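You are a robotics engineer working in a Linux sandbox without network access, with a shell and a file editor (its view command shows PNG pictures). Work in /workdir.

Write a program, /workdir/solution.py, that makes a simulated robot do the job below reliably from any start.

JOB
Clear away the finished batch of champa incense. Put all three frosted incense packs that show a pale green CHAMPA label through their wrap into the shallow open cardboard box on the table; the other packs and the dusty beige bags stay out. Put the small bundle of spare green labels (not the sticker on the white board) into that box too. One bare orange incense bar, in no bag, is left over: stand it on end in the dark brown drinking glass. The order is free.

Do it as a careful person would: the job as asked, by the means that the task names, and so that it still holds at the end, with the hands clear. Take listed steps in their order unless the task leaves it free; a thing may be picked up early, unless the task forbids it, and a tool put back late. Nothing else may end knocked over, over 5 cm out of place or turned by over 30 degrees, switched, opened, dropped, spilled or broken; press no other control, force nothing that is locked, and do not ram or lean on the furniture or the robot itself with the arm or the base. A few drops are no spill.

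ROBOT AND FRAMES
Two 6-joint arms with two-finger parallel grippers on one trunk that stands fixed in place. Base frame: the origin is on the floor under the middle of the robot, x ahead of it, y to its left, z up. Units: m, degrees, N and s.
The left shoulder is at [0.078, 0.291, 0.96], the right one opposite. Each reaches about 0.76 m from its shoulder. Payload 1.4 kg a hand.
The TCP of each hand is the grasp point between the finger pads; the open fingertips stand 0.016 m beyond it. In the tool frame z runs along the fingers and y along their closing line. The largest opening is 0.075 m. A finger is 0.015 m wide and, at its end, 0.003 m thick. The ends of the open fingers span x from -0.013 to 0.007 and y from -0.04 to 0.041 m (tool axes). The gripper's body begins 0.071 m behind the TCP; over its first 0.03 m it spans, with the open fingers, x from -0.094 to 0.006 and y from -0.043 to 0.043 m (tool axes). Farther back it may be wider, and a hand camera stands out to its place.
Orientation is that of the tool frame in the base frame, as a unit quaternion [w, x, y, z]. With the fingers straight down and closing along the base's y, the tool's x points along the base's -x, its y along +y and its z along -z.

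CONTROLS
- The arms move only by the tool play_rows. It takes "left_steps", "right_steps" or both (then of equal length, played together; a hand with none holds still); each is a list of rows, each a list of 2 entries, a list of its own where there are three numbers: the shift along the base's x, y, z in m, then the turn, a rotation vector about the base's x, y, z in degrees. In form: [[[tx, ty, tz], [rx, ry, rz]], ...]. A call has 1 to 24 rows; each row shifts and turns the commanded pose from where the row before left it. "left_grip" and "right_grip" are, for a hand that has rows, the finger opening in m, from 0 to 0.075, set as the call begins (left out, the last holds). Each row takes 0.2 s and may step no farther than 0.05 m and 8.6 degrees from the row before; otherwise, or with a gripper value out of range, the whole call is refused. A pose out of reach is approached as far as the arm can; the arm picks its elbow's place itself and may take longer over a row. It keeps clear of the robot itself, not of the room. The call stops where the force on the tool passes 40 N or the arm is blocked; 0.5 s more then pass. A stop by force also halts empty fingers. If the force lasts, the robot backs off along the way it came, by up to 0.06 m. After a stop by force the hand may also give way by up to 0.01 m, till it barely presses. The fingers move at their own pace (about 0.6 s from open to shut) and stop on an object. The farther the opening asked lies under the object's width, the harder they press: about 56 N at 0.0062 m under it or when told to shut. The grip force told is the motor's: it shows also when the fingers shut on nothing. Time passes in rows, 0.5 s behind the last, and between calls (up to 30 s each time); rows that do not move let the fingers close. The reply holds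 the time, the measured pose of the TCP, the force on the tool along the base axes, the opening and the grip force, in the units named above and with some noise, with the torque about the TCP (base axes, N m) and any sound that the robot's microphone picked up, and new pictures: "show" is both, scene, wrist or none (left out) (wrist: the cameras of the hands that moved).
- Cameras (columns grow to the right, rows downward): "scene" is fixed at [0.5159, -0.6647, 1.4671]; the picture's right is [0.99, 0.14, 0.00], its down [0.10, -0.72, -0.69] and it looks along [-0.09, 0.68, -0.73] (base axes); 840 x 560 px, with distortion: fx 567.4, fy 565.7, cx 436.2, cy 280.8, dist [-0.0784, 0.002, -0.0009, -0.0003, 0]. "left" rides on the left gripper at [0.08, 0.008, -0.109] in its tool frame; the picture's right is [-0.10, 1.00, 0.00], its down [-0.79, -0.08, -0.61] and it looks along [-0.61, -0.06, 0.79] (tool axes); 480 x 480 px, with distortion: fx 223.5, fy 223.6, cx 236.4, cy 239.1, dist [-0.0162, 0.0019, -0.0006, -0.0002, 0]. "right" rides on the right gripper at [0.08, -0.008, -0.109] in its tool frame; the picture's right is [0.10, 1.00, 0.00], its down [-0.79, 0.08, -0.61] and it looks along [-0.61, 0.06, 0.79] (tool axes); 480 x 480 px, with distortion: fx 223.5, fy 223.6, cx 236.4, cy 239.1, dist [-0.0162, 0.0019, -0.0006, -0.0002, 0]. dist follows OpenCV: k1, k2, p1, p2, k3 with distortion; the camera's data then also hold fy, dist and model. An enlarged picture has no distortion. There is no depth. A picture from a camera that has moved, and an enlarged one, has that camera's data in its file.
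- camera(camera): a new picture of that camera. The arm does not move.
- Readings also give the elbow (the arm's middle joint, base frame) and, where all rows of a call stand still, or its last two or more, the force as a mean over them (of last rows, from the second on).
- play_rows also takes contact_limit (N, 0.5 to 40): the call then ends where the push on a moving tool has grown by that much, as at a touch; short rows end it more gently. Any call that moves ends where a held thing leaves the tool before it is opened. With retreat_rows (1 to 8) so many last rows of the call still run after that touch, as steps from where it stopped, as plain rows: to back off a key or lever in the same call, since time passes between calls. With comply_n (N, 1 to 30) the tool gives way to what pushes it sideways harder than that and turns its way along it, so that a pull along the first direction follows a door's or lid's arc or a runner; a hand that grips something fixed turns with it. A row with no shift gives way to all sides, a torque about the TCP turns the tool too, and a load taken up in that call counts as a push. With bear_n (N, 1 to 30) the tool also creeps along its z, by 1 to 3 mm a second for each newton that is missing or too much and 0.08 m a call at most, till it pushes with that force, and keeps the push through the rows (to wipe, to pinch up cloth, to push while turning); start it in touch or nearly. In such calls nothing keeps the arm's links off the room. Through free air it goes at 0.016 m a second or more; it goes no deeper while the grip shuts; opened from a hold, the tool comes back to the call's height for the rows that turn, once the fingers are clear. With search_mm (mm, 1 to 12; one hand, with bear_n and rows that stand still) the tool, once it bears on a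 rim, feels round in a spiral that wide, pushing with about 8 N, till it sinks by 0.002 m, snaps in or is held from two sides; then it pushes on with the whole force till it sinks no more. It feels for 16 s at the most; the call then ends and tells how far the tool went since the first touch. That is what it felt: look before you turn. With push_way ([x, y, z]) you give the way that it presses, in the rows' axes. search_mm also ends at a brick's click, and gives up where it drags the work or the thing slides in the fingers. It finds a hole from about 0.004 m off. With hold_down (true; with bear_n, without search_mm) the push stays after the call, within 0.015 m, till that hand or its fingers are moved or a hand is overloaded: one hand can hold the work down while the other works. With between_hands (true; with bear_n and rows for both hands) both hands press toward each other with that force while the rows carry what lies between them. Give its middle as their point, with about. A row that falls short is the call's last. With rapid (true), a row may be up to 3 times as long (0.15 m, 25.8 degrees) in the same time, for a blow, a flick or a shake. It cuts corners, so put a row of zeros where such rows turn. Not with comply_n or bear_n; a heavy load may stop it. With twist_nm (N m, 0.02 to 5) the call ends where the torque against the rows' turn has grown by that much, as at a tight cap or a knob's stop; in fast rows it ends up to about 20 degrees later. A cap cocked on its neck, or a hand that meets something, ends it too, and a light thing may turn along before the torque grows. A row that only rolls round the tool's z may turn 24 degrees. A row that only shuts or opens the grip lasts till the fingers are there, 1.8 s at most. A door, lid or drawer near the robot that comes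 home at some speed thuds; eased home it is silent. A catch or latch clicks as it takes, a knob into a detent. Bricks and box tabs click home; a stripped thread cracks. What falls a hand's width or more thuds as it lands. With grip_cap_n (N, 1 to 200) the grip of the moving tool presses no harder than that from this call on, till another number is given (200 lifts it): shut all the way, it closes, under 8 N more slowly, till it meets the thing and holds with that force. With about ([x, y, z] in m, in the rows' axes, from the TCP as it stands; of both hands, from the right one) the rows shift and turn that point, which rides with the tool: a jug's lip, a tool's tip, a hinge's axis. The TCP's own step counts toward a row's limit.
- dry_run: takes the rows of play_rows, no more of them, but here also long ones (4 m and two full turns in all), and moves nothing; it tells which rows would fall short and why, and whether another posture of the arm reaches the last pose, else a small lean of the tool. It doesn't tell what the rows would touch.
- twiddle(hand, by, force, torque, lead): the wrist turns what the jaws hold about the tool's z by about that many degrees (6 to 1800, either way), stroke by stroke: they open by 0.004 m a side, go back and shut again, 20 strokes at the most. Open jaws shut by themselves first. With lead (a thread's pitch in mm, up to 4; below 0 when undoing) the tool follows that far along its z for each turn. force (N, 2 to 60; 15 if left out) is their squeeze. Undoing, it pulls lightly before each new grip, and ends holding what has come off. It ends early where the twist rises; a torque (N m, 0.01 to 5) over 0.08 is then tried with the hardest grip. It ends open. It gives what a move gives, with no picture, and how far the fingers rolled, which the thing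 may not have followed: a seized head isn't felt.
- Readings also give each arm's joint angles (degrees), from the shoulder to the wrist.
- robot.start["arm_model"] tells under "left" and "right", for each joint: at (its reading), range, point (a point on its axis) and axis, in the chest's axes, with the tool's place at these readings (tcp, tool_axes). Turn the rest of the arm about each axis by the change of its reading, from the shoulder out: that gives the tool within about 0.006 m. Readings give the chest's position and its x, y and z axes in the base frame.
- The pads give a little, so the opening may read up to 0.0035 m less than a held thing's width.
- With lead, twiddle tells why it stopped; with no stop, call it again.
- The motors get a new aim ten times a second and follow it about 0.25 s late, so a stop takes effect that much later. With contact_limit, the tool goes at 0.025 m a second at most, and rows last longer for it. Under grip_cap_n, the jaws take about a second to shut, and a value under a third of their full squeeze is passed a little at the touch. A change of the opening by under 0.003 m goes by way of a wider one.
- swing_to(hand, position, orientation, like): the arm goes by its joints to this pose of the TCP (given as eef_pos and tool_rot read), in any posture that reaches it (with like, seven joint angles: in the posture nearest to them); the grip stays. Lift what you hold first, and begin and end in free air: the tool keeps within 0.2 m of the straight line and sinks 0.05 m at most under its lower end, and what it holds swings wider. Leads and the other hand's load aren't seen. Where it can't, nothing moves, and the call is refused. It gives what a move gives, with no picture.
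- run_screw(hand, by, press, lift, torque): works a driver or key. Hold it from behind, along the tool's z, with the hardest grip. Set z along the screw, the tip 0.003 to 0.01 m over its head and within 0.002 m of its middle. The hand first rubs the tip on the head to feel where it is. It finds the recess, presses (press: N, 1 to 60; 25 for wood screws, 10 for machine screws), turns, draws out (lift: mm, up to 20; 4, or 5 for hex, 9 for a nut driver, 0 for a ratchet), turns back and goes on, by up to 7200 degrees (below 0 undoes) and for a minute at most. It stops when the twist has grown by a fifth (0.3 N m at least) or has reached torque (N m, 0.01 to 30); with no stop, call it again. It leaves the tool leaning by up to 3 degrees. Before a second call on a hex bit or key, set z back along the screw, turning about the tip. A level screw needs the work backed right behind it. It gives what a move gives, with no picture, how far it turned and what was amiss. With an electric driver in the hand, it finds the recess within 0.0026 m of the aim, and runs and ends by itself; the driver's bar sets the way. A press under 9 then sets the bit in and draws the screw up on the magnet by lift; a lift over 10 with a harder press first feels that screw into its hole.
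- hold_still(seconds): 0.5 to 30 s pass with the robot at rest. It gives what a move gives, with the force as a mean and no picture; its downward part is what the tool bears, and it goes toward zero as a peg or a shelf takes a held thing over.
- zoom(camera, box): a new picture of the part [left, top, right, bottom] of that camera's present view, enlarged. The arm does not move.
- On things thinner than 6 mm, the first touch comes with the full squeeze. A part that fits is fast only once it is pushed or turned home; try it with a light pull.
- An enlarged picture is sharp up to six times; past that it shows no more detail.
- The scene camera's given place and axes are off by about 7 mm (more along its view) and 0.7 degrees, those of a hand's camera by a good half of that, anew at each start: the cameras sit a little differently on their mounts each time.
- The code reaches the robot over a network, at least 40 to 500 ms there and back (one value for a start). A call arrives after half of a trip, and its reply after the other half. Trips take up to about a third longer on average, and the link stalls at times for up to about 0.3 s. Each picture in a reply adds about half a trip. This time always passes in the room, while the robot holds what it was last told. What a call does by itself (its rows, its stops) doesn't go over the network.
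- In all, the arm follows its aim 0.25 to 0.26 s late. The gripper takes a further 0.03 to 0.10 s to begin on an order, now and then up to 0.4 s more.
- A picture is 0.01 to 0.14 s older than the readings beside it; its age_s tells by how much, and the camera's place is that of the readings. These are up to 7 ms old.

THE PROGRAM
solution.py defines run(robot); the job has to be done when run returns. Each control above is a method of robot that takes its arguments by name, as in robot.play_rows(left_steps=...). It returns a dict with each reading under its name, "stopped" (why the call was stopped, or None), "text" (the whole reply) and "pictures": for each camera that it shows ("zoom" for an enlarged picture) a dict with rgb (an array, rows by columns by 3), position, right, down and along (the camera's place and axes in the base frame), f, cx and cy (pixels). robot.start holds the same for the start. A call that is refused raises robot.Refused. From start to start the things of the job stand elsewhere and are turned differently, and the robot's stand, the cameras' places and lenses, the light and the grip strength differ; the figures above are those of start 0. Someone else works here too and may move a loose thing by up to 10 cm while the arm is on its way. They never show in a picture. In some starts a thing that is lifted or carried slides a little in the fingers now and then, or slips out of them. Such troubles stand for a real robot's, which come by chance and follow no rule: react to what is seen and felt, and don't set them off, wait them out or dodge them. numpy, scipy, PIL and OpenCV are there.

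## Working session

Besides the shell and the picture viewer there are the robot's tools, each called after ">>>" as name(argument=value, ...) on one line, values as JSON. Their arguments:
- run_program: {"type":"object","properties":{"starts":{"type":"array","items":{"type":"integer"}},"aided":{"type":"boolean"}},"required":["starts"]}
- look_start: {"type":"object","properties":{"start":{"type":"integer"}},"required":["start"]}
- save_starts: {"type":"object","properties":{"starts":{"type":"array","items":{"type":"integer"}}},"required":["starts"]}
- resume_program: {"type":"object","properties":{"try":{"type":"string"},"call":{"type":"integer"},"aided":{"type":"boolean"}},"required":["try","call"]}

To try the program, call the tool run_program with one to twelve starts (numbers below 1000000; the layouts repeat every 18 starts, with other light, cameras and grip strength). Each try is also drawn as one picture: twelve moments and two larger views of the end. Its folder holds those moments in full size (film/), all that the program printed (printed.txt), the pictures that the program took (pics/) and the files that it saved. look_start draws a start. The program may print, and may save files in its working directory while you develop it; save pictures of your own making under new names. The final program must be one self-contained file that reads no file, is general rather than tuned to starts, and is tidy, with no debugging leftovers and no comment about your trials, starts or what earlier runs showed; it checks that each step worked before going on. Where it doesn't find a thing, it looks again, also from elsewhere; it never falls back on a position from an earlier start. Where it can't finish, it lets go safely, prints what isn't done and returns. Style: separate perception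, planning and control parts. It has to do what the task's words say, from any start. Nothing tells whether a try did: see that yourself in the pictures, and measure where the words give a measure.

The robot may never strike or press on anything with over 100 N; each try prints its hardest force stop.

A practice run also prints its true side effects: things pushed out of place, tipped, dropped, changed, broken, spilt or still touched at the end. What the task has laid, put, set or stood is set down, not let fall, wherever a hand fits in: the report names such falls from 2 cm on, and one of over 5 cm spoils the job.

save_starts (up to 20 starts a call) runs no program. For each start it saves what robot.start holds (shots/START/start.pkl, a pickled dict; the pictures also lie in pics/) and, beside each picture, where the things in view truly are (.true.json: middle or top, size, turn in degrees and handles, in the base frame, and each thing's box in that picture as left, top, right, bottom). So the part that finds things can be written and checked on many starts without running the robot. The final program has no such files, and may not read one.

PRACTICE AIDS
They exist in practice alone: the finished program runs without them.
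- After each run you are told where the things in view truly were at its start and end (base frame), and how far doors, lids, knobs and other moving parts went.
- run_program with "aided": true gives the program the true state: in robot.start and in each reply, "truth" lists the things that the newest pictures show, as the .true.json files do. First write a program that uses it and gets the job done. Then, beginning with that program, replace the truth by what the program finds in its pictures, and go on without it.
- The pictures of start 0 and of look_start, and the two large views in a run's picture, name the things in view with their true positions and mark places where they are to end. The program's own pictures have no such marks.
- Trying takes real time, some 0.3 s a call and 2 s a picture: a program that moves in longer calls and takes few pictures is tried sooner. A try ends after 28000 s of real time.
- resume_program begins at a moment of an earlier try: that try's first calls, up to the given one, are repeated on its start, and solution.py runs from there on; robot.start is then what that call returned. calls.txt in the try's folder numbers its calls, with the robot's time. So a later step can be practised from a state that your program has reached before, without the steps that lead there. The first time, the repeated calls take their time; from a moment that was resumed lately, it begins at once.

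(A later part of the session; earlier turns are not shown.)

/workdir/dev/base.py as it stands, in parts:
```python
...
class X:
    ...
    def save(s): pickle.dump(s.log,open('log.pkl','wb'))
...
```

>>> run_program(starts=[104,105,106,107,108,109,110,111,112,113,114,115], aided=false)

```text
start 104: the program ran to its end; ended at 327 s after 133 calls; force stops 0; side effects: none; picture: runs/015_start104/film.png
truly, at the start (base frame, m): incense bar middle [0.368, 0.106, 0.755], turned -91.0 degrees; incense pack middle [0.428, 0.165, 0.757], turned -96.0 degrees; order box top [0.44, -0.144, 0.754], turned 180.0 degrees; incense pack middle [0.436, 0.201, 0.758], turned -97.0 degrees; bundle of champa labels middle [0.52, 0.038, 0.755], turned -98.0 degrees; incense pack middle [0.422, 0.242, 0.757], turned -97.0 degrees; tape strip middle [0.25, 0.085, 0.75], turned -90.0 degrees; open order box middle [0.44, -0.144, 0.785], turned 180.0 degrees; tape strip middle [0.25, 0.029, 0.75], turned -84.0 degrees; label slip middle [0.479, 0.115, 0.75]; incense pack middle [0.415, 0.313, 0.757], turned -107.0 degrees; incense pack middle [0.419, 0.352, 0.763], turned -106.0 degrees; incense pack middle [0.415, 0.392, 0.761], turned -106.0 degrees; packing tape roll middle [0.387, -0.421, 0.774], turned -90.0 degrees; dark brown glass tumbler middle [0.615, -0.016, 0.813], turned -80.0 degrees; small steel bowl middle [0.61, 0.288, 0.77], turned -90.0 degrees
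truly, at the end (base frame, m): incense bar middle [0.62, -0.024, 0.839], turned -146.0 degrees; incense pack middle [0.413, -0.125, 0.761], turned -179.0 degrees; order box top [0.438, -0.147, 0.754], turned 180.0 degrees; incense pack middle [0.468, -0.142, 0.762], turned -180.0 degrees; bundle of champa labels middle [0.384, -0.206, 0.767], turned -179.0 degrees; incense pack middle [0.457, -0.141, 0.777], turned -179.0 degrees; packing tape roll middle [0.387, -0.421, 0.774], turned -90.0 degrees; new cellophane bag middle [0.399, 0.477, 0.755]; sealed bundle of cellophane bags middle [0.404, 0.471, 0.752]; incense pack middle [0.415, 0.392, 0.761], turned -106.0 degrees; incense pack middle [0.419, 0.352, 0.763], turned -106.0 degrees; incense pack middle [0.415, 0.313, 0.757], turned -107.0 degrees; new cellophane bag middle [0.438, -0.625, 0.75]; mobile phone middle [0.525, -0.515, 0.754], turned -82.0 degrees; new cellophane bag middle [0.438, -0.705, 0.75]; open order box middle [0.438, -0.147, 0.785], turned 180.0 degrees
Another try is needed: it is not where it was seen.

start 105: the program ran to its end; ended at 401 s after 147 calls; force stops 0; side effects: none; picture: runs/015_start105/film.png
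truly, at the start (base frame, m): incense bar middle [0.495, 0.011, 0.755], turned 82.0 degrees; tumbler top [0.677, -0.083, 0.754], turned -152.0 degrees; incense pack middle [0.478, 0.115, 0.757], turned -96.0 degrees; order box top [0.406, -0.238, 0.754], turned -11.0 degrees; incense pack middle [0.486, 0.151, 0.758], turned -97.0 degrees; bundle of champa labels middle [0.659, 0.144, 0.755], turned 24.0 degrees; incense pack middle [0.472, 0.192, 0.757], turned -97.0 degrees; tape strip middle [0.3, 0.035, 0.75], turned -90.0 degrees; open order box middle [0.406, -0.238, 0.785], turned -11.0 degrees; incense pack middle [0.465, 0.263, 0.757], turned -107.0 degrees; label slip middle [0.529, 0.065, 0.751]; incense pack middle [0.469, 0.302, 0.763], turned -106.0 degrees; packing tape roll middle [0.437, -0.471, 0.774], turned -90.0 degrees; incense pack middle [0.465, 0.342, 0.761], turned -106.0 degrees; dark brown glass tumbler middle [0.677, -0.083, 0.813], turned -152.0 degrees
truly, at the end (base frame, m): incense bar middle [0.684, -0.075, 0.839], turned -90.0 degrees; tumbler top [0.677, -0.083, 0.754], turned -152.0 degrees; incense pack middle [0.437, -0.24, 0.761], turned 167.0 degrees; order box top [0.406, -0.238, 0.754], turned -11.0 degrees; incense pack middle [0.372, -0.247, 0.762], turned 169.0 degrees; bundle of champa labels middle [0.397, -0.178, 0.779], turned 0.0 degrees; incense pack middle [0.414, -0.233, 0.772], turned 169.0 degrees; packing tape roll middle [0.437, -0.471, 0.774], turned -90.0 degrees; open order box middle [0.406, -0.238, 0.785], turned -11.0 degrees; incense pack middle [0.465, 0.342, 0.761], turned -106.0 degrees; incense pack middle [0.469, 0.302, 0.763], turned -106.0 degrees; incense pack middle [0.465, 0.264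, 0.757], turned -106.0 degrees; new cellophane bag middle [0.488, -0.675, 0.75]; mobile phone middle [0.575, -0.565, 0.754], turned -82.0 degrees
Another try is needed: it is not where it was seen.
Another try is needed: it has slipped from the fingers.

start 106: the program ran to its end; ended at 311 s after 130 calls; force stops 0; side effects: none; picture: runs/015_start106/film.png
truly, at the start (base frame, m): incense bar middle [0.406, 0.079, 0.755], turned 94.0 degrees; incense pack middle [0.428, 0.165, 0.757], turned -96.0 degrees; order box top [0.445, -0.099, 0.754], turned 11.0 degrees; incense pack middle [0.436, 0.202, 0.758], turned -97.0 degrees; bundle of champa labels middle [0.582, 0.188, 0.755], turned -34.0 degrees; incense pack middle [0.422, 0.242, 0.757], turned -97.0 degrees; tape strip middle [0.25, 0.085, 0.75], turned -90.0 degrees; tape strip middle [0.25, 0.029, 0.75], turned -84.0 degrees; open order box middle [0.445, -0.099, 0.785], turned 11.0 degrees; incense pack middle [0.415, 0.313, 0.757], turned -107.0 degrees; label slip middle [0.479, 0.115, 0.751]; incense pack middle [0.419, 0.352, 0.763], turned -106.0 degrees; incense pack middle [0.415, 0.392, 0.761], turned -106.0 degrees; sealed bundle of cellophane bags middle [0.404, 0.471, 0.752]; new cellophane bag middle [0.399, 0.477, 0.755]; small steel bowl middle [0.61, 0.288, 0.77], turned -90.0 degrees
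truly, at the end (base frame, m): incense bar middle [0.648, -0.094, 0.839], turned -89.0 degrees; tumbler top [0.638, -0.094, 0.754], turned 174.0 degrees; incense pack middle [0.41, -0.093, 0.761], turned -168.0 degrees; order box top [0.445, -0.099, 0.754], turned 11.0 degrees; incense pack middle [0.477, -0.103, 0.762], turned -168.0 degrees; bundle of champa labels middle [0.45, -0.042, 0.776], turned -179.0 degrees; incense pack middle [0.408, -0.095, 0.774], turned -168.0 degrees; packing tape roll middle [0.387, -0.421, 0.774], turned -90.0 degrees; new cellophane bag middle [0.399, 0.477, 0.755]; sealed bundle of cellophane bags middle [0.404, 0.471, 0.752]; incense pack middle [0.415, 0.392, 0.761], turned -106.0 degrees; incense pack middle [0.419, 0.352, 0.763], turned -106.0 degrees; incense pack middle [0.415, 0.313, 0.757], turned -107.0 degrees; new cellophane bag middle [0.438, -0.625, 0.75]; mobile phone middle [0.525, -0.515, 0.754], turned -82.0 degrees; new cellophane bag middle [0.438, -0.705, 0.75]

start 107: the program ran to its end; ended at 502 s after 182 calls; force stops 0; side effects: none; picture: runs/015_start107/film.png
truly, at the start (base frame, m): incense bar middle [0.375, 0.012, 0.755], turned -110.0 degrees; tumbler top [0.63, -0.128, 0.754], turned -55.0 degrees; incense pack middle [0.428, 0.115, 0.757], turned -96.0 degrees; order box top [0.395, -0.252, 0.754], turned -99.0 degrees; incense pack middle [0.436, 0.151, 0.758], turned -97.0 degrees; bundle of champa labels middle [0.566, 0.065, 0.755], turned 66.0 degrees; incense pack middle [0.422, 0.192, 0.757], turned -97.0 degrees; tape strip middle [0.25, 0.035, 0.75], turned -90.0 degrees; open order box middle [0.395, -0.252, 0.785], turned -99.0 degrees; tape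 strip middle [0.25, -0.021, 0.75], turned -84.0 degrees; label slip middle [0.479, 0.065, 0.751]; incense pack middle [0.415, 0.263, 0.757], turned -107.0 degrees; incense pack middle [0.419, 0.302, 0.763], turned -106.0 degrees; incense pack middle [0.415, 0.342, 0.761], turned -106.0 degrees; packing tape roll middle [0.387, -0.471, 0.774], turned -90.0 degrees; dark brown glass tumbler middle [0.63, -0.128, 0.813], turned -55.0 degrees
truly, at the end (base frame, m): incense bar middle [0.644, -0.122, 0.839], turned 75.0 degrees; tumbler top [0.63, -0.128, 0.754], turned -55.0 degrees; incense pack middle [0.385, -0.21, 0.761], turned -100.0 degrees; order box top [0.395, -0.252, 0.754], turned -99.0 degrees; incense pack middle [0.406, -0.279, 0.762], turned -99.0 degrees; bundle of champa labels middle [0.384, -0.3, 0.771], turned 81.0 degrees; incense pack middle [0.402, -0.248, 0.776], turned 81.0 degrees; packing tape roll middle [0.387, -0.471, 0.774], turned -90.0 degrees; new cellophane bag middle [0.399, 0.427, 0.755]; sealed bundle of cellophane bags middle [0.404, 0.421, 0.752]; crumpled empty bag middle [0.398, 0.552, 0.762]; incense pack middle [0.415, 0.342, 0.761], turned -106.0 degrees; incense pack middle [0.419, 0.302, 0.763], turned -106.0 degrees; crumpled empty bag middle [0.459, 0.482, 0.757]; open order box middle [0.395, -0.252, 0.785], turned -99.0 degrees; incense pack middle [0.415, 0.263, 0.757], turned -107.0 degrees
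Another try is needed: it has slipped from the fingers.
Another try is needed: it has slipped from the fingers.
Another try is needed: it is not where it was seen.
Another try is needed: it has slipped from the fingers.

start 108: the program ran to its end; ended at 351 s after 139 calls; force stops 0; side effects: none; picture: runs/015_start108/film.png
truly, at the start (base frame, m): incense bar middle [0.47, 0.02, 0.755], turned -90.0 degrees; tumbler top [0.627, -0.043, 0.754], turned -157.0 degrees; incense pack middle [0.362, 0.083, 0.757], turned 84.0 degrees; order box top [0.414, -0.216, 0.754], turned -19.0 degrees; incense pack middle [0.486, 0.151, 0.758], turned -97.0 degrees; bundle of champa labels middle [0.686, 0.141, 0.755], turned 19.0 degrees; incense pack middle [0.472, 0.192, 0.757], turned -97.0 degrees; open order box middle [0.414, -0.216, 0.785], turned -19.0 degrees; incense pack middle [0.465, 0.263, 0.757], turned -107.0 degrees; label slip middle [0.529, 0.065, 0.751]; incense pack middle [0.469, 0.302, 0.763], turned -106.0 degrees; incense pack middle [0.465, 0.342, 0.761], turned -106.0 degrees; packing tape roll middle [0.437, -0.471, 0.774], turned -90.0 degrees; dark brown glass tumbler middle [0.627, -0.043, 0.813], turned -157.0 degrees
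truly, at the end (base frame, m): incense bar middle [0.635, -0.038, 0.839], turned 92.0 degrees; tumbler top [0.627, -0.043, 0.754], turned -157.0 degrees; incense pack middle [0.445, -0.229, 0.761], turned 161.0 degrees; order box top [0.414, -0.216, 0.754], turned -19.0 degrees; incense pack middle [0.385, -0.202, 0.762], turned 162.0 degrees; bundle of champa labels middle [0.426, -0.228, 0.786], turned -30.0 degrees; incense pack middle [0.433, -0.229, 0.774], turned 162.0 degrees; packing tape roll middle [0.437, -0.471, 0.774], turned -90.0 degrees; new cellophane bag middle [0.449, 0.427, 0.755]; sealed bundle of cellophane bags middle [0.454, 0.421, 0.752]; crumpled empty bag middle [0.448, 0.552, 0.762]; incense pack middle [0.465, 0.342, 0.761], turned -106.0 degrees; open order box middle [0.414, -0.216, 0.785], turned -19.0 degrees; incense pack middle [0.469, 0.302, 0.763], turned -106.0 degrees; crumpled empty bag middle [0.509, 0.482, 0.757]; incense pack middle [0.465, 0.263, 0.757], turned -107.0 degrees

start 109: the program ran to its end; ended at 344 s after 109 calls; force stops 0; side effects: none; picture: runs/015_start109/film.png
truly, at the start (base frame, m): incense bar middle [0.382, 0.004, 0.755], turned 78.0 degrees; tumbler top [0.61, -0.081, 0.754], turned 108.0 degrees; incense pack middle [0.428, 0.115, 0.757], turned -96.0 degrees; order box top [0.38, -0.164, 0.754], turned 97.0 degrees; incense pack middle [0.436, 0.152, 0.758], turned -97.0 degrees; bundle of champa labels middle [0.624, 0.135, 0.755], turned 121.0 degrees; incense pack middle [0.422, 0.192, 0.757], turned -97.0 degrees; tape strip middle [0.25, -0.021, 0.75], turned -84.0 degrees; open order box middle [0.38, -0.164, 0.785], turned 97.0 degrees; incense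 pack middle [0.415, 0.263, 0.757], turned -107.0 degrees; incense pack middle [0.419, 0.302, 0.763], turned -106.0 degrees; incense pack middle [0.415, 0.342, 0.761], turned -106.0 degrees; label slip middle [0.479, 0.065, 0.751]; sealed bundle of cellophane bags middle [0.404, 0.421, 0.752]; new cellophane bag middle [0.399, 0.427, 0.755]; small steel bowl middle [0.61, 0.238, 0.77], turned -90.0 degrees
truly, at the end (base frame, m): incense bar middle [0.597, -0.079, 0.837], turned -104.0 degrees; tumbler top [0.61, -0.081, 0.754], turned 108.0 degrees; incense pack middle [0.371, -0.133, 0.761], turned -83.0 degrees; order box top [0.38, -0.164, 0.754], turned 97.0 degrees; incense pack middle [0.389, -0.213, 0.762], turned 98.0 degrees; bundle of champa labels middle [0.343, -0.16, 0.773], turned 5.0 degrees; incense pack middle [0.386, -0.173, 0.761], turned -83.0 degrees; packing tape roll middle [0.387, -0.471, 0.774], turned -90.0 degrees; new cellophane bag middle [0.399, 0.427, 0.755]; sealed bundle of cellophane bags middle [0.404, 0.421, 0.752]; crumpled empty bag middle [0.398, 0.553, 0.762]; incense pack middle [0.415, 0.342, 0.761], turned -106.0 degrees; crumpled empty bag middle [0.459, 0.482, 0.757]; incense pack middle [0.419, 0.302, 0.763], turned -106.0 degrees; incense pack middle [0.415, 0.263, 0.757], turned -107.0 degrees; open order box middle [0.38, -0.164, 0.785], turned 97.0 degrees

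start 110: the program ran to its end; ended at 339 s after 111 calls; force stops 1, the hardest at 40 N; side effects: none; picture: runs/015_start110/film.png
truly, at the start (base frame, m): incense bar middle [0.376, 0.066, 0.755], turned 102.0 degrees; incense pack middle [0.333, 0.128, 0.757], turned 91.0 degrees; order box top [0.357, -0.158, 0.754], turned 166.0 degrees; incense pack middle [0.436, 0.202, 0.758], turned -97.0 degrees; bundle of champa labels middle [0.598, 0.204, 0.755], turned 106.0 degrees; incense pack middle [0.422, 0.242, 0.757], turned -97.0 degrees; open order box middle [0.357, -0.158, 0.785], turned 166.0 degrees; tape strip middle [0.25, 0.085, 0.75], turned -90.0 degrees; incense pack middle [0.415, 0.313, 0.757], turned -107.0 degrees; label slip middle [0.479, 0.115, 0.751]; incense pack middle [0.419, 0.352, 0.763], turned -106.0 degrees; incense pack middle [0.415, 0.392, 0.761], turned -106.0 degrees; dark brown glass tumbler middle [0.562, -0.054, 0.813], turned 102.0 degrees; sealed bundle of cellophane bags middle [0.404, 0.471, 0.752]; packing tape roll middle [0.387, -0.421, 0.774], turned -90.0 degrees; new cellophane bag middle [0.399, 0.477, 0.755]
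truly, at the end (base frame, m): incense bar middle [0.573, -0.058, 0.839], turned 25.0 degrees; incense pack middle [0.317, -0.152, 0.761], turned 170.0 degrees; order box top [0.357, -0.158, 0.754], turned 166.0 degrees; incense pack middle [0.384, -0.165, 0.762], turned 166.0 degrees; bundle of champa labels middle [0.379, -0.232, 0.776], turned 20.0 degrees; incense pack middle [0.328, -0.139, 0.774], turned 165.0 degrees; packing tape roll middle [0.387, -0.421, 0.774], turned -90.0 degrees; new cellophane bag middle [0.399, 0.477, 0.755]; sealed bundle of cellophane bags middle [0.404, 0.471, 0.752]; incense pack middle [0.415, 0.392, 0.761], turned -106.0 degrees; incense pack middle [0.419, 0.352, 0.763], turned -106.0 degrees; crumpled empty bag middle [0.398, 0.603, 0.762]; incense pack middle [0.415, 0.313, 0.757], turned -107.0 degrees; crumpled empty bag middle [0.459, 0.532, 0.757]; new cellophane bag middle [0.438, -0.625, 0.75]; open order box middle [0.357, -0.158, 0.785], turned 166.0 degrees
Another try is needed: it has slipped from the fingers.

start 111: the program ran to its end; ended at 402 s after 151 calls; force stops 0; side effects: none; picture: runs/015_start111/film.png
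truly, at the start (base frame, m): incense bar middle [0.503, 0.063, 0.755], turned -85.0 degrees; tumbler top [0.686, -0.047, 0.754], turned 85.0 degrees; incense pack middle [0.478, 0.165, 0.757], turned -96.0 degrees; order box top [0.402, -0.206, 0.754], turned 89.0 degrees; incense pack middle [0.486, 0.201, 0.758], turned -97.0 degrees; bundle of champa labels middle [0.655, 0.187, 0.755], turned -20.0 degrees; incense pack middle [0.472, 0.242, 0.757], turned -97.0 degrees; tape strip middle [0.3, 0.085, 0.75], turned -90.0 degrees; open order box middle [0.402, -0.206, 0.785], turned 89.0 degrees; incense pack middle [0.465, 0.313, 0.757], turned -107.0 degrees; label slip middle [0.529, 0.115, 0.751]; incense pack middle [0.469, 0.352, 0.763], turned -106.0 degrees; incense pack middle [0.465, 0.392, 0.761], turned -106.0 degrees; packing tape roll middle [0.437, -0.421, 0.774], turned -90.0 degrees; dark brown glass tumbler middle [0.686, -0.047, 0.813], turned 85.0 degrees; sealed bundle of cellophane bags middle [0.454, 0.471, 0.752]
truly, at the end (base frame, m): incense bar middle [0.695, -0.047, 0.839], turned 89.0 degrees; tumbler top [0.686, -0.047, 0.754], turned 85.0 degrees; incense pack middle [0.41, -0.243, 0.761], turned 88.0 degrees; order box top [0.402, -0.206, 0.754], turned 89.0 degrees; incense pack middle [0.412, -0.185, 0.762], turned 89.0 degrees; bundle of champa labels middle [0.42, -0.185, 0.777], turned -84.0 degrees; incense pack middle [0.416, -0.223, 0.774], turned 89.0 degrees; packing tape roll middle [0.437, -0.421, 0.774], turned -90.0 degrees; new cellophane bag middle [0.449, 0.477, 0.755]; sealed bundle of cellophane bags middle [0.454, 0.471, 0.752]; incense pack middle [0.465, 0.392, 0.761], turned -106.0 degrees; incense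 pack middle [0.469, 0.352, 0.763], turned -106.0 degrees; crumpled empty bag middle [0.448, 0.602, 0.762]; incense pack middle [0.465, 0.313, 0.757], turned -107.0 degrees; crumpled empty bag middle [0.509, 0.532, 0.757]; open order box middle [0.402, -0.206, 0.785], turned 89.0 degrees

start 112: the program ran to its end; ended at 386 s after 152 calls; force stops 0; side effects: pack champa tipped; picture: runs/015_start112/film.png
truly, at the start (base frame, m): incense bar middle [0.34, 0.086, 0.755], turned 92.0 degrees; tumbler top [0.546, -0.064, 0.754], turned 3.0 degrees; incense pack middle [0.378, 0.165, 0.757], turned -96.0 degrees; order box top [0.356, -0.154, 0.754], turned 175.0 degrees; incense pack middle [0.386, 0.201, 0.758], turned -97.0 degrees; bundle of champa labels middle [0.592, 0.182, 0.755], turned 80.0 degrees; incense pack middle [0.372, 0.242, 0.757], turned -97.0 degrees; open order box middle [0.356, -0.154, 0.785], turned 175.0 degrees; tape strip middle [0.2, 0.085, 0.75], turned -90.0 degrees; tape strip middle [0.2, 0.029, 0.75], turned -84.0 degrees; label slip middle [0.429, 0.115, 0.75]; incense pack middle [0.365, 0.313, 0.757], turned -107.0 degrees; incense pack middle [0.369, 0.352, 0.763], turned -106.0 degrees; dark brown glass tumbler middle [0.546, -0.064, 0.813], turned 3.0 degrees; incense pack middle [0.365, 0.392, 0.761], turned -106.0 degrees; small steel bowl middle [0.56, 0.288, 0.77], turned -90.0 degrees
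truly, at the end (base frame, m): incense bar middle [0.556, -0.07, 0.839], turned 25.0 degrees; incense pack middle [0.317, -0.144, 0.761], turned 172.0 degrees; order box top [0.356, -0.154, 0.754], turned 175.0 degrees; incense pack middle [0.369, -0.165, 0.775], turned -7.0 degrees; bundle of champa labels middle [0.314, -0.092, 0.773], turned -21.0 degrees; incense pack middle [0.387, -0.158, 0.761], turned -4.0 degrees; packing tape roll middle [0.337, -0.421, 0.774], turned -90.0 degrees; new cellophane bag middle [0.349, 0.477, 0.755]; incense pack middle [0.365, 0.392, 0.761], turned -106.0 degrees; sealed bundle of cellophane bags middle [0.354, 0.471, 0.752]; incense pack middle [0.369, 0.352, 0.763], turned -106.0 degrees; incense pack middle [0.365, 0.313, 0.757], turned -107.0 degrees; crumpled empty bag middle [0.348, 0.602, 0.762]; crumpled empty bag middle [0.409, 0.532, 0.757]; new cellophane bag middle [0.388, -0.625, 0.75]; mobile phone middle [0.475, -0.515, 0.754], turned -82.0 degrees
Another try is needed: it has slipped from the fingers.
Another try is needed: it has slipped from the fingers.
Another try is needed: it has slipped from the fingers.

start 113: the program ran to its end; ended at 416 s after 159 calls; force stops 0; side effects: powder bowl was pushed out of place; picture: runs/015_start113/film.png
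truly, at the start (base frame, m): incense bar middle [0.47, 0.02, 0.755], turned -90.0 degrees; tumbler top [0.656, -0.073, 0.754], turned -81.0 degrees; incense pack middle [0.478, 0.115, 0.757], turned -96.0 degrees; order box top [0.47, -0.169, 0.754], turned 9.0 degrees; incense pack middle [0.486, 0.151, 0.758], turned -97.0 degrees; bundle of champa labels middle [0.691, 0.136, 0.755], turned -24.0 degrees; incense pack middle [0.472, 0.192, 0.757], turned -97.0 degrees; incense pack middle [0.465, 0.263, 0.757], turned -107.0 degrees; open order box middle [0.47, -0.169, 0.785], turned 9.0 degrees; incense pack middle [0.469, 0.302, 0.763], turned -106.0 degrees; incense pack middle [0.465, 0.342, 0.761], turned -106.0 degrees; label slip middle [0.529, 0.065, 0.751]; sealed bundle of cellophane bags middle [0.454, 0.421, 0.752]; new cellophane bag middle [0.449, 0.427, 0.755]; small steel bowl middle [0.66, 0.238, 0.77], turned -90.0 degrees
truly, at the end (base frame, m): incense bar middle [0.661, -0.08, 0.839], turned -139.0 degrees; incense pack middle [0.436, -0.161, 0.761], turned 9.0 degrees; order box top [0.472, -0.169, 0.754], turned 9.0 degrees; incense pack middle [0.501, -0.154, 0.762], turned 10.0 degrees; bundle of champa labels middle [0.488, -0.182, 0.789], turned -17.0 degrees; incense pack middle [0.505, -0.165, 0.777], turned -172.0 degrees; packing tape roll middle [0.437, -0.471, 0.774], turned -90.0 degrees; new cellophane bag middle [0.449, 0.427, 0.755]; sealed bundle of cellophane bags middle [0.454, 0.421, 0.752]; crumpled empty bag middle [0.448, 0.552, 0.762]; incense pack middle [0.465, 0.342, 0.761], turned -106.0 degrees; incense pack middle [0.469, 0.302, 0.763], turned -106.0 degrees; crumpled empty bag middle [0.509, 0.482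, 0.757]; incense pack middle [0.465, 0.263, 0.757], turned -107.0 degrees; new cellophane bag middle [0.488, -0.675, 0.75]; open order box middle [0.472, -0.169, 0.785], turned 9.0 degrees
Another try is needed: the fingers have not closed on it.
Another try is needed: the fingers have not closed on it.

start 114: the program ran to its end; ended at 344 s after 126 calls; force stops 0; side effects: none; picture: runs/015_start114/film.png
truly, at the start (base frame, m): incense bar middle [0.444, 0.031, 0.755], turned -88.0 degrees; tumbler top [0.629, -0.105, 0.754], turned -87.0 degrees; incense pack middle [0.428, 0.115, 0.757], turned -96.0 degrees; order box top [0.378, -0.183, 0.754], turned 94.0 degrees; incense pack middle [0.436, 0.151, 0.758], turned -97.0 degrees; bundle of champa labels middle [0.663, 0.123, 0.755], turned 109.0 degrees; incense pack middle [0.422, 0.192, 0.757], turned -97.0 degrees; tape strip middle [0.25, -0.021, 0.75], turned -84.0 degrees; tape strip middle [0.25, 0.035, 0.75], turned -90.0 degrees; open order box middle [0.378, -0.183, 0.785], turned 94.0 degrees; incense pack middle [0.415, 0.263, 0.757], turned -107.0 degrees; label slip middle [0.479, 0.065, 0.751]; incense pack middle [0.419, 0.302, 0.763], turned -106.0 degrees; incense pack middle [0.415, 0.342, 0.761], turned -106.0 degrees; sealed bundle of cellophane bags middle [0.404, 0.421, 0.752]; new cellophane bag middle [0.399, 0.427, 0.755]
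truly, at the end (base frame, m): incense bar middle [0.633, -0.116, 0.839], turned 49.0 degrees; tumbler top [0.629, -0.105, 0.754], turned -87.0 degrees; incense pack middle [0.367, -0.148, 0.761], turned -89.0 degrees; order box top [0.378, -0.183, 0.754], turned 94.0 degrees; incense pack middle [0.381, -0.233, 0.762], turned 93.0 degrees; bundle of champa labels middle [0.33, -0.189, 0.773], turned 1.0 degrees; incense pack middle [0.392, -0.203, 0.772], turned 94.0 degrees; packing tape roll middle [0.387, -0.471, 0.774], turned -90.0 degrees; new cellophane bag middle [0.399, 0.427, 0.755]; sealed bundle of cellophane bags middle [0.404, 0.421, 0.752]; crumpled empty bag middle [0.398, 0.552, 0.762]; incense pack middle [0.415, 0.342, 0.761], turned -106.0 degrees; crumpled empty bag middle [0.459, 0.482, 0.757]; incense pack middle [0.419, 0.302, 0.763], turned -106.0 degrees; incense pack middle [0.415, 0.263, 0.757], turned -107.0 degrees; open order box middle [0.378, -0.183, 0.785], turned 94.0 degrees

start 115: the program ran to its end; ended at 288 s after 99 calls; force stops 0; side effects: none; picture: runs/015_start115/film.png
truly, at the start (base frame, m): incense bar middle [0.304, 0.036, 0.755], turned 2.0 degrees; tumbler top [0.631, -0.11, 0.754], turned 118.0 degrees; incense pack middle [0.428, 0.115, 0.757], turned -96.0 degrees; order box top [0.392, -0.246, 0.754], turned 19.0 degrees; incense pack middle [0.436, 0.151, 0.758], turned -97.0 degrees; bundle of champa labels middle [0.613, 0.139, 0.755], turned 158.0 degrees; incense pack middle [0.422, 0.192, 0.757], turned -97.0 degrees; tape strip middle [0.25, 0.035, 0.75], turned -90.0 degrees; tape strip middle [0.25, -0.021, 0.75], turned -84.0 degrees; open order box middle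 [0.392, -0.246, 0.785], turned 19.0 degrees; label slip middle [0.479, 0.065, 0.751]; incense pack middle [0.415, 0.263, 0.757], turned -107.0 degrees; incense pack middle [0.419, 0.302, 0.763], turned -106.0 degrees; incense pack middle [0.415, 0.342, 0.761], turned -106.0 degrees; dark brown glass tumbler middle [0.631, -0.11, 0.813], turned 118.0 degrees
truly, at the end (base frame, m): incense bar middle [0.632, -0.11, 0.839], turned -107.0 degrees; tumbler top [0.631, -0.11, 0.754], turned 118.0 degrees; incense pack middle [0.411, -0.222, 0.761], turned -159.0 degrees; order box top [0.392, -0.246, 0.754], turned 19.0 degrees; incense pack middle [0.362, -0.251, 0.762], turned 16.0 degrees; bundle of champa labels middle [0.404, -0.204, 0.786], turned 113.0 degrees; incense pack middle [0.407, -0.276, 0.775], turned -162.0 degrees; packing tape roll middle [0.387, -0.471, 0.774], turned -90.0 degrees; new cellophane bag middle [0.399, 0.427, 0.755]; sealed bundle of cellophane bags middle [0.404, 0.421, 0.752]; crumpled empty bag middle [0.398, 0.552, 0.762]; incense pack middle [0.415, 0.342, 0.761], turned -106.0 degrees; crumpled empty bag middle [0.459, 0.482, 0.757]; incense pack middle [0.419, 0.302, 0.763], turned -106.0 degrees; open order box middle [0.392, -0.246, 0.785], turned 19.0 degrees; incense pack middle [0.415, 0.263, 0.757], turned -107.0 degrees
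```

View /workdir/runs/015_start113/film.png

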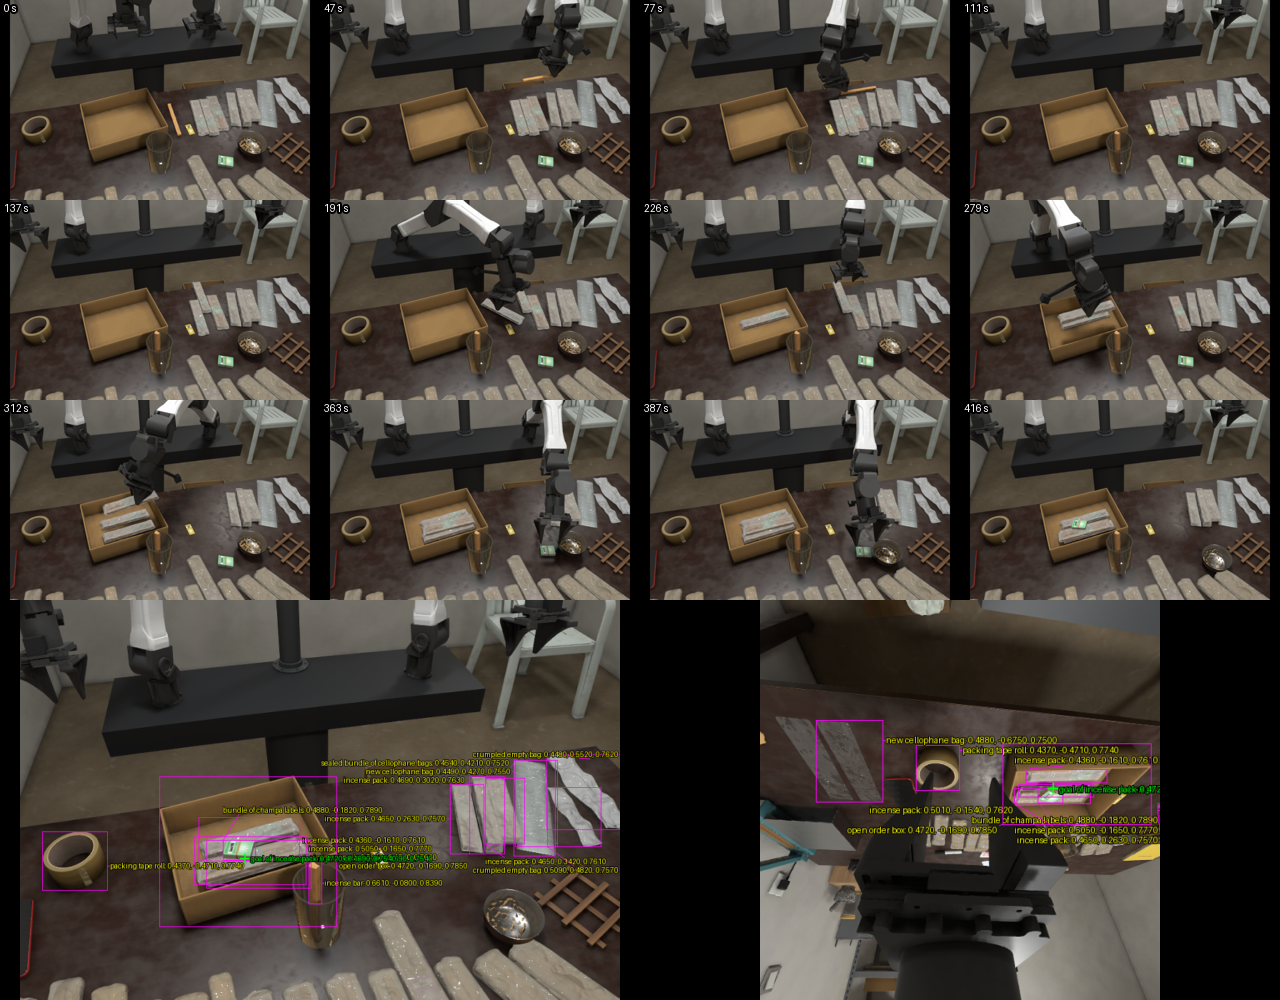

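```bash
cd /workdir/runs/015_start113; ls; ls film; wc -l calls.txt; tail -62 calls.txt | cut -c1-230; ls pics | grep png | tail -40 | tr '\n' ' '
```

```text
calls.txt
film
film.png
pics
printed.txt
solution.py
00_0s.png
01_47s.png
02_77s.png
03_111s.png
04_137s.png
05_191s.png
06_226s.png
07_279s.png
08_312s.png
09_363s.png
10_387s.png
11_416s.png
159 calls.txt
98 256.9 s zoom
99 257.3 s zoom
100 266.0 s play_rows
101 268.4 s play_rows
102 270.1 s play_rows
103 272.7 s play_rows
104 274.0 s play_rows
105 275.5 s play_rows
106 279.0 s play_rows
107 281.6 s play_rows
108 286.8 s play_rows
109 287.9 s play_rows
110 289.3 s play_rows
111 293.4 s play_rows
112 299.7 s play_rows
113 301.9 s play_rows
114 303.4 s play_rows
115 305.6 s play_rows
116 307.2 s play_rows
117 308.5 s play_rows
118 312.0 s play_rows
119 314.1 s play_rows
120 315.4 s play_rows
121 321.4 s play_rows
122 322.6 s play_rows
123 323.8 s play_rows
124 325.3 s play_rows
125 329.9 s play_rows
126 335.7 s play_rows
127 338.1 s play_rows
128 339.5 s play_rows
129 340.6 s play_rows
130 341.9 s play_rows
131 345.3 s play_rows
132 346.6 s play_rows
133 348.8 s play_rows
134 350.3 s play_rows
135 354.7 s play_rows
136 355.3 s zoom
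137 360.9 s play_rows
138 363.1 s play_rows
139 364.5 s play_rows
140 367.5 s play_rows
141 370.0 s play_rows
142 371.2 s play_rows
143 372.6 s play_rows
144 374.2 s play_rows
145 378.3 s play_rows
146 379.0 s zoom
147 385.0 s play_rows
148 387.1 s play_rows
149 388.5 s play_rows
150 391.1 s play_rows
151 392.7 s play_rows
152 394.0 s play_rows
153 397.2 s play_rows
154 399.2 s play_rows
155 404.4 s play_rows
156 407.9 s play_rows
157 409.3 s play_rows
158 410.9 s play_rows
159 415.9 s play_rows
097_scene.png 102_scene.png 103_zoom.png 104_zoom.png 105_zoom.png 106_zoom.png 107_zoom.png 108_right.png 108_scene.png 109_right.png 109_scene.png 114_right.png 114_scene.png 119_scene.png 120_left.png 120_scene.png 121_left.png 121_scene.png 126_left.png 126_scene.png 133_scene.png 134_left.png 134_scene.png 135_left.png 135_scene.png 143_scene.png 144_zoom.png 145_left.png 145_scene.png 146_left.png 146_scene.png 153_scene.png 154_zoom.png 155_left.png 155_scene.png 156_left.png 156_scene.png 161_left.png 161_scene.png 167_scene.png 
```

```bash
cd /workdir/runs/015_start113; python - <<'EOF'
from PIL import Image, ImageDraw
names=['133_scene','134_scene','135_scene','143_scene','145_scene','146_scene','153_scene','155_scene','156_scene','167_scene']
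W,H=300,260
im=Image.new('RGB',(W*5,H*2+300*2))
for k,n in enumerate(names):
    a=Image.open(f'pics/{n}.png').crop((520,300,780,530)).resize((W,H),Image.LANCZOS); ImageDraw.Draw(a).text((4,4),n,fill='yellow'); im.paste(a,(k%5*W,k//5*H))
for k,n in enumerate(['134_left','135_left','145_left','146_left','155_left','156_left']):
    a=Image.open(f'pics/{n}.png').resize((300,300)); ImageDraw.Draw(a).text((4,4),n,fill='yellow'); im.paste(a,(k%5*300,2*H+k//5*300))
im.save('/workdir/pics/v.png')
EOF
cat pics/135_left.json | head -40
```

```text
{"position": [0.5978, 0.2304, 0.8243], "right": [0.6754, 0.7323, 0.0876], "down": [-0.021, -0.0997, 0.9948], "along": [0.7372, -0.6737, -0.052], "f": 223.5, "cx": 236.4, "cy": 239.1, "fy": 223.6, "dist": [-0.0162, 0.0019, -0.0006, -0.0002, 0], "model": "radial", "age_s": 0.045}
```

View /workdir/pics/v.png

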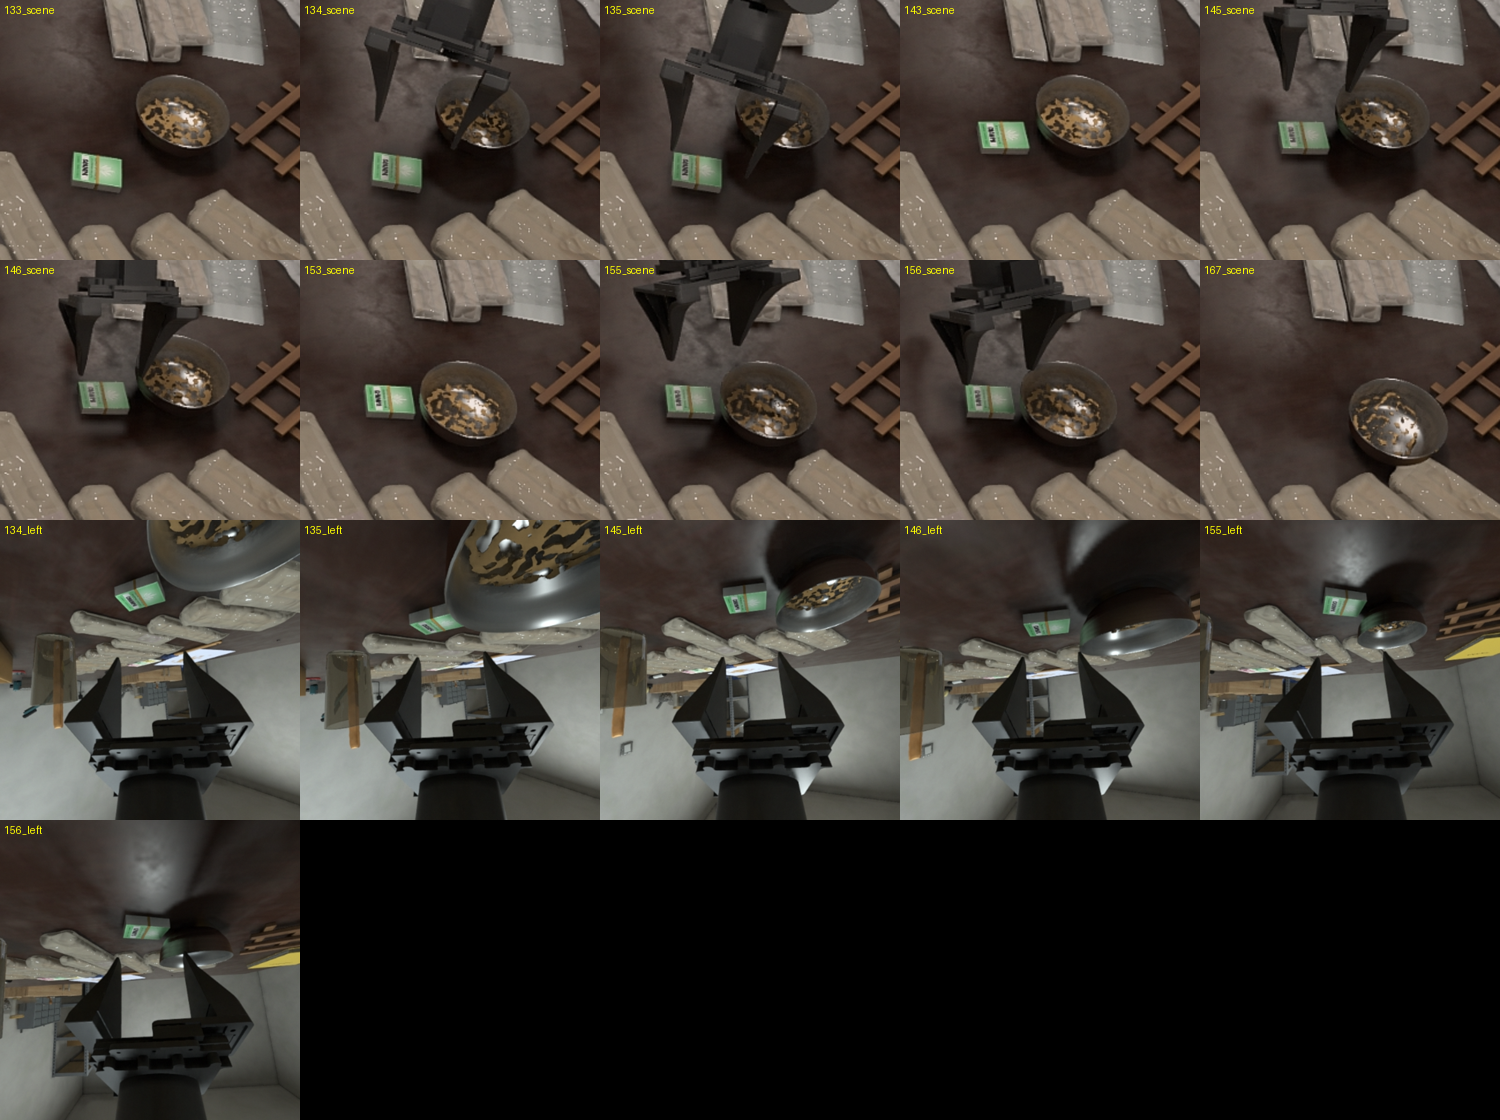

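View /workdir/runs/015_start112/film.png

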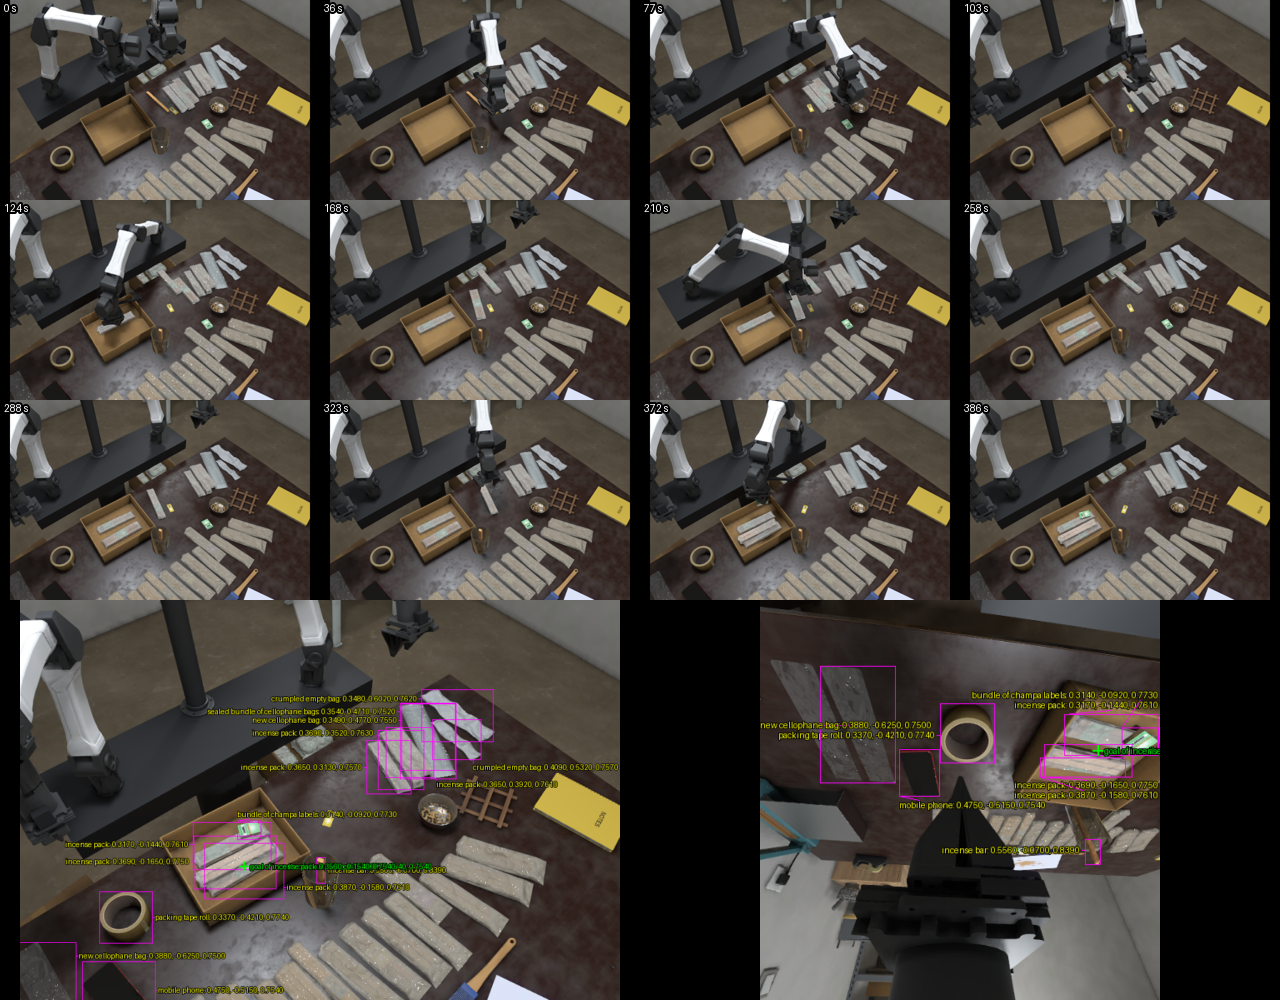

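```bash
cd /workdir/runs/015_start112; ls pics | grep png | tr '\n' ' '; cat /workdir/dev/short.py /workdir/dev/slip.py
```

```text
000_left.png 000_right.png 000_scene.png 001_left.png 001_right.png 002_left.png 002_right.png 003_scene.png 004_zoom.png 006_zoom.png 007_zoom.png 008_zoom.png 009_left.png 009_scene.png 010_left.png 010_scene.png 016_left.png 016_scene.png 017_zoom.png 018_scene.png 019_zoom.png 025_scene.png 026_zoom.png 027_left.png 027_scene.png 028_left.png 028_scene.png 034_scene.png 035_zoom.png 036_zoom.png 037_zoom.png 038_zoom.png 039_left.png 039_scene.png 040_left.png 040_scene.png 046_left.png 046_scene.png 054_scene.png 055_zoom.png 056_zoom.png 057_zoom.png 058_zoom.png 059_left.png 059_scene.png 060_left.png 060_scene.png 065_left.png 065_scene.png 071_scene.png 072_zoom.png 073_zoom.png 074_zoom.png 075_zoom.png 076_zoom.png 077_right.png 077_scene.png 078_right.png 078_scene.png 085_scene.png 086_right.png 086_scene.png 087_right.png 087_scene.png 092_right.png 092_scene.png 098_scene.png 099_left.png 099_scene.png 100_left.png 100_scene.png 107_scene.png 108_left.png 108_scene.png 109_left.png 109_scene.png 114_left.png 114_scene.png 119_scene.png 120_zoom.png 121_zoom.png 122_zoom.png 123_zoom.png 124_right.png 124_scene.png 125_right.png 125_scene.png 132_scene.png 133_left.png 133_scene.png 134_left.png 134_scene.png 139_left.png 139_scene.png 146_scene.png 147_left.png 147_scene.png 148_left.png 148_scene.png 154_left.png 154_scene.png 159_scene.png Job.MOST_SETBACKS = 4
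Job.MOST_ACTIONS = 15
# practice only: lets go of the held thing at a random moment of some carries
_rng = np.random.default_rng()
_left = [2]; _plan = [None]
_carry0, _play0 = Job.carry, Body._play
def _carry(job, hand):
    first = job.held.hover > 0
    _plan[0] = None
    if first and _left[0] and _rng.random() < (0.15 if job.held.thing.fallen else 0.55 if job.held.kind == 'put' else 0.2):
        _plan[0] = dict(call=int(_rng.choice([1, 1, 1, 1, 1, 2])), n=0)
    try: return _carry0(job, hand)
    finally: _plan[0] = None
def _play(body, steps, grips, **o):
    p = _plan[0]
    if p is None: return _play0(body, steps, grips, **o)
    p['n'] += 1
    if p['n'] - 1 != p['call']: return _play0(body, steps, grips, **o)
    (hand, rows), = steps.items(); _plan[0] = None; _left[0] -= 1
    k = int(_rng.integers(1, max(2, len(rows) - 1)))
    _play0(body, {hand: rows[:k]}, {})
    _say('#### INJECT call', p['call'], 'row', k, 'of', len(rows))
    _play0(body, {hand: rows[k:k + 2] or [Body.STILL]}, {hand: min(body.width(hand) + 0.012, 0.075)})
    _play0(body, {hand: [Body.STILL]}, {hand: 0.0})
    raise Trouble('it has slipped from the fingers')
Job.carry, Body._play = _carry, _play
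Job.MOST_SETBACKS = 6
Job.MOST_ACTIONS = 18
```

```bash
cd /workdir/runs/015_start112; python - <<'EOF'
from PIL import Image, ImageDraw
names=['054_scene','071_scene','085_scene','098_scene','107_scene','119_scene','132_scene','159_scene']
W,H=400,330
im=Image.new('RGB',(W*4,H*3))
for k,n in enumerate(names):
    a=Image.open(f'pics/{n}.png').crop((190,190,560,470)).resize((W,H),Image.LANCZOS); ImageDraw.Draw(a).text((4,4),n,fill='yellow'); im.paste(a,(k%4*W,k//4*H))
for k,n in enumerate(['078_right','087_right','125_right','134_left']):
    a=Image.open(f'pics/{n}.png').crop((0,0,480,396)).resize((W,H)); ImageDraw.Draw(a).text((4,4),n,fill='yellow'); im.paste(a,(k*W,2*H))
im.save('/workdir/pics/v.png')
EOF
```

```text
(no output)
```

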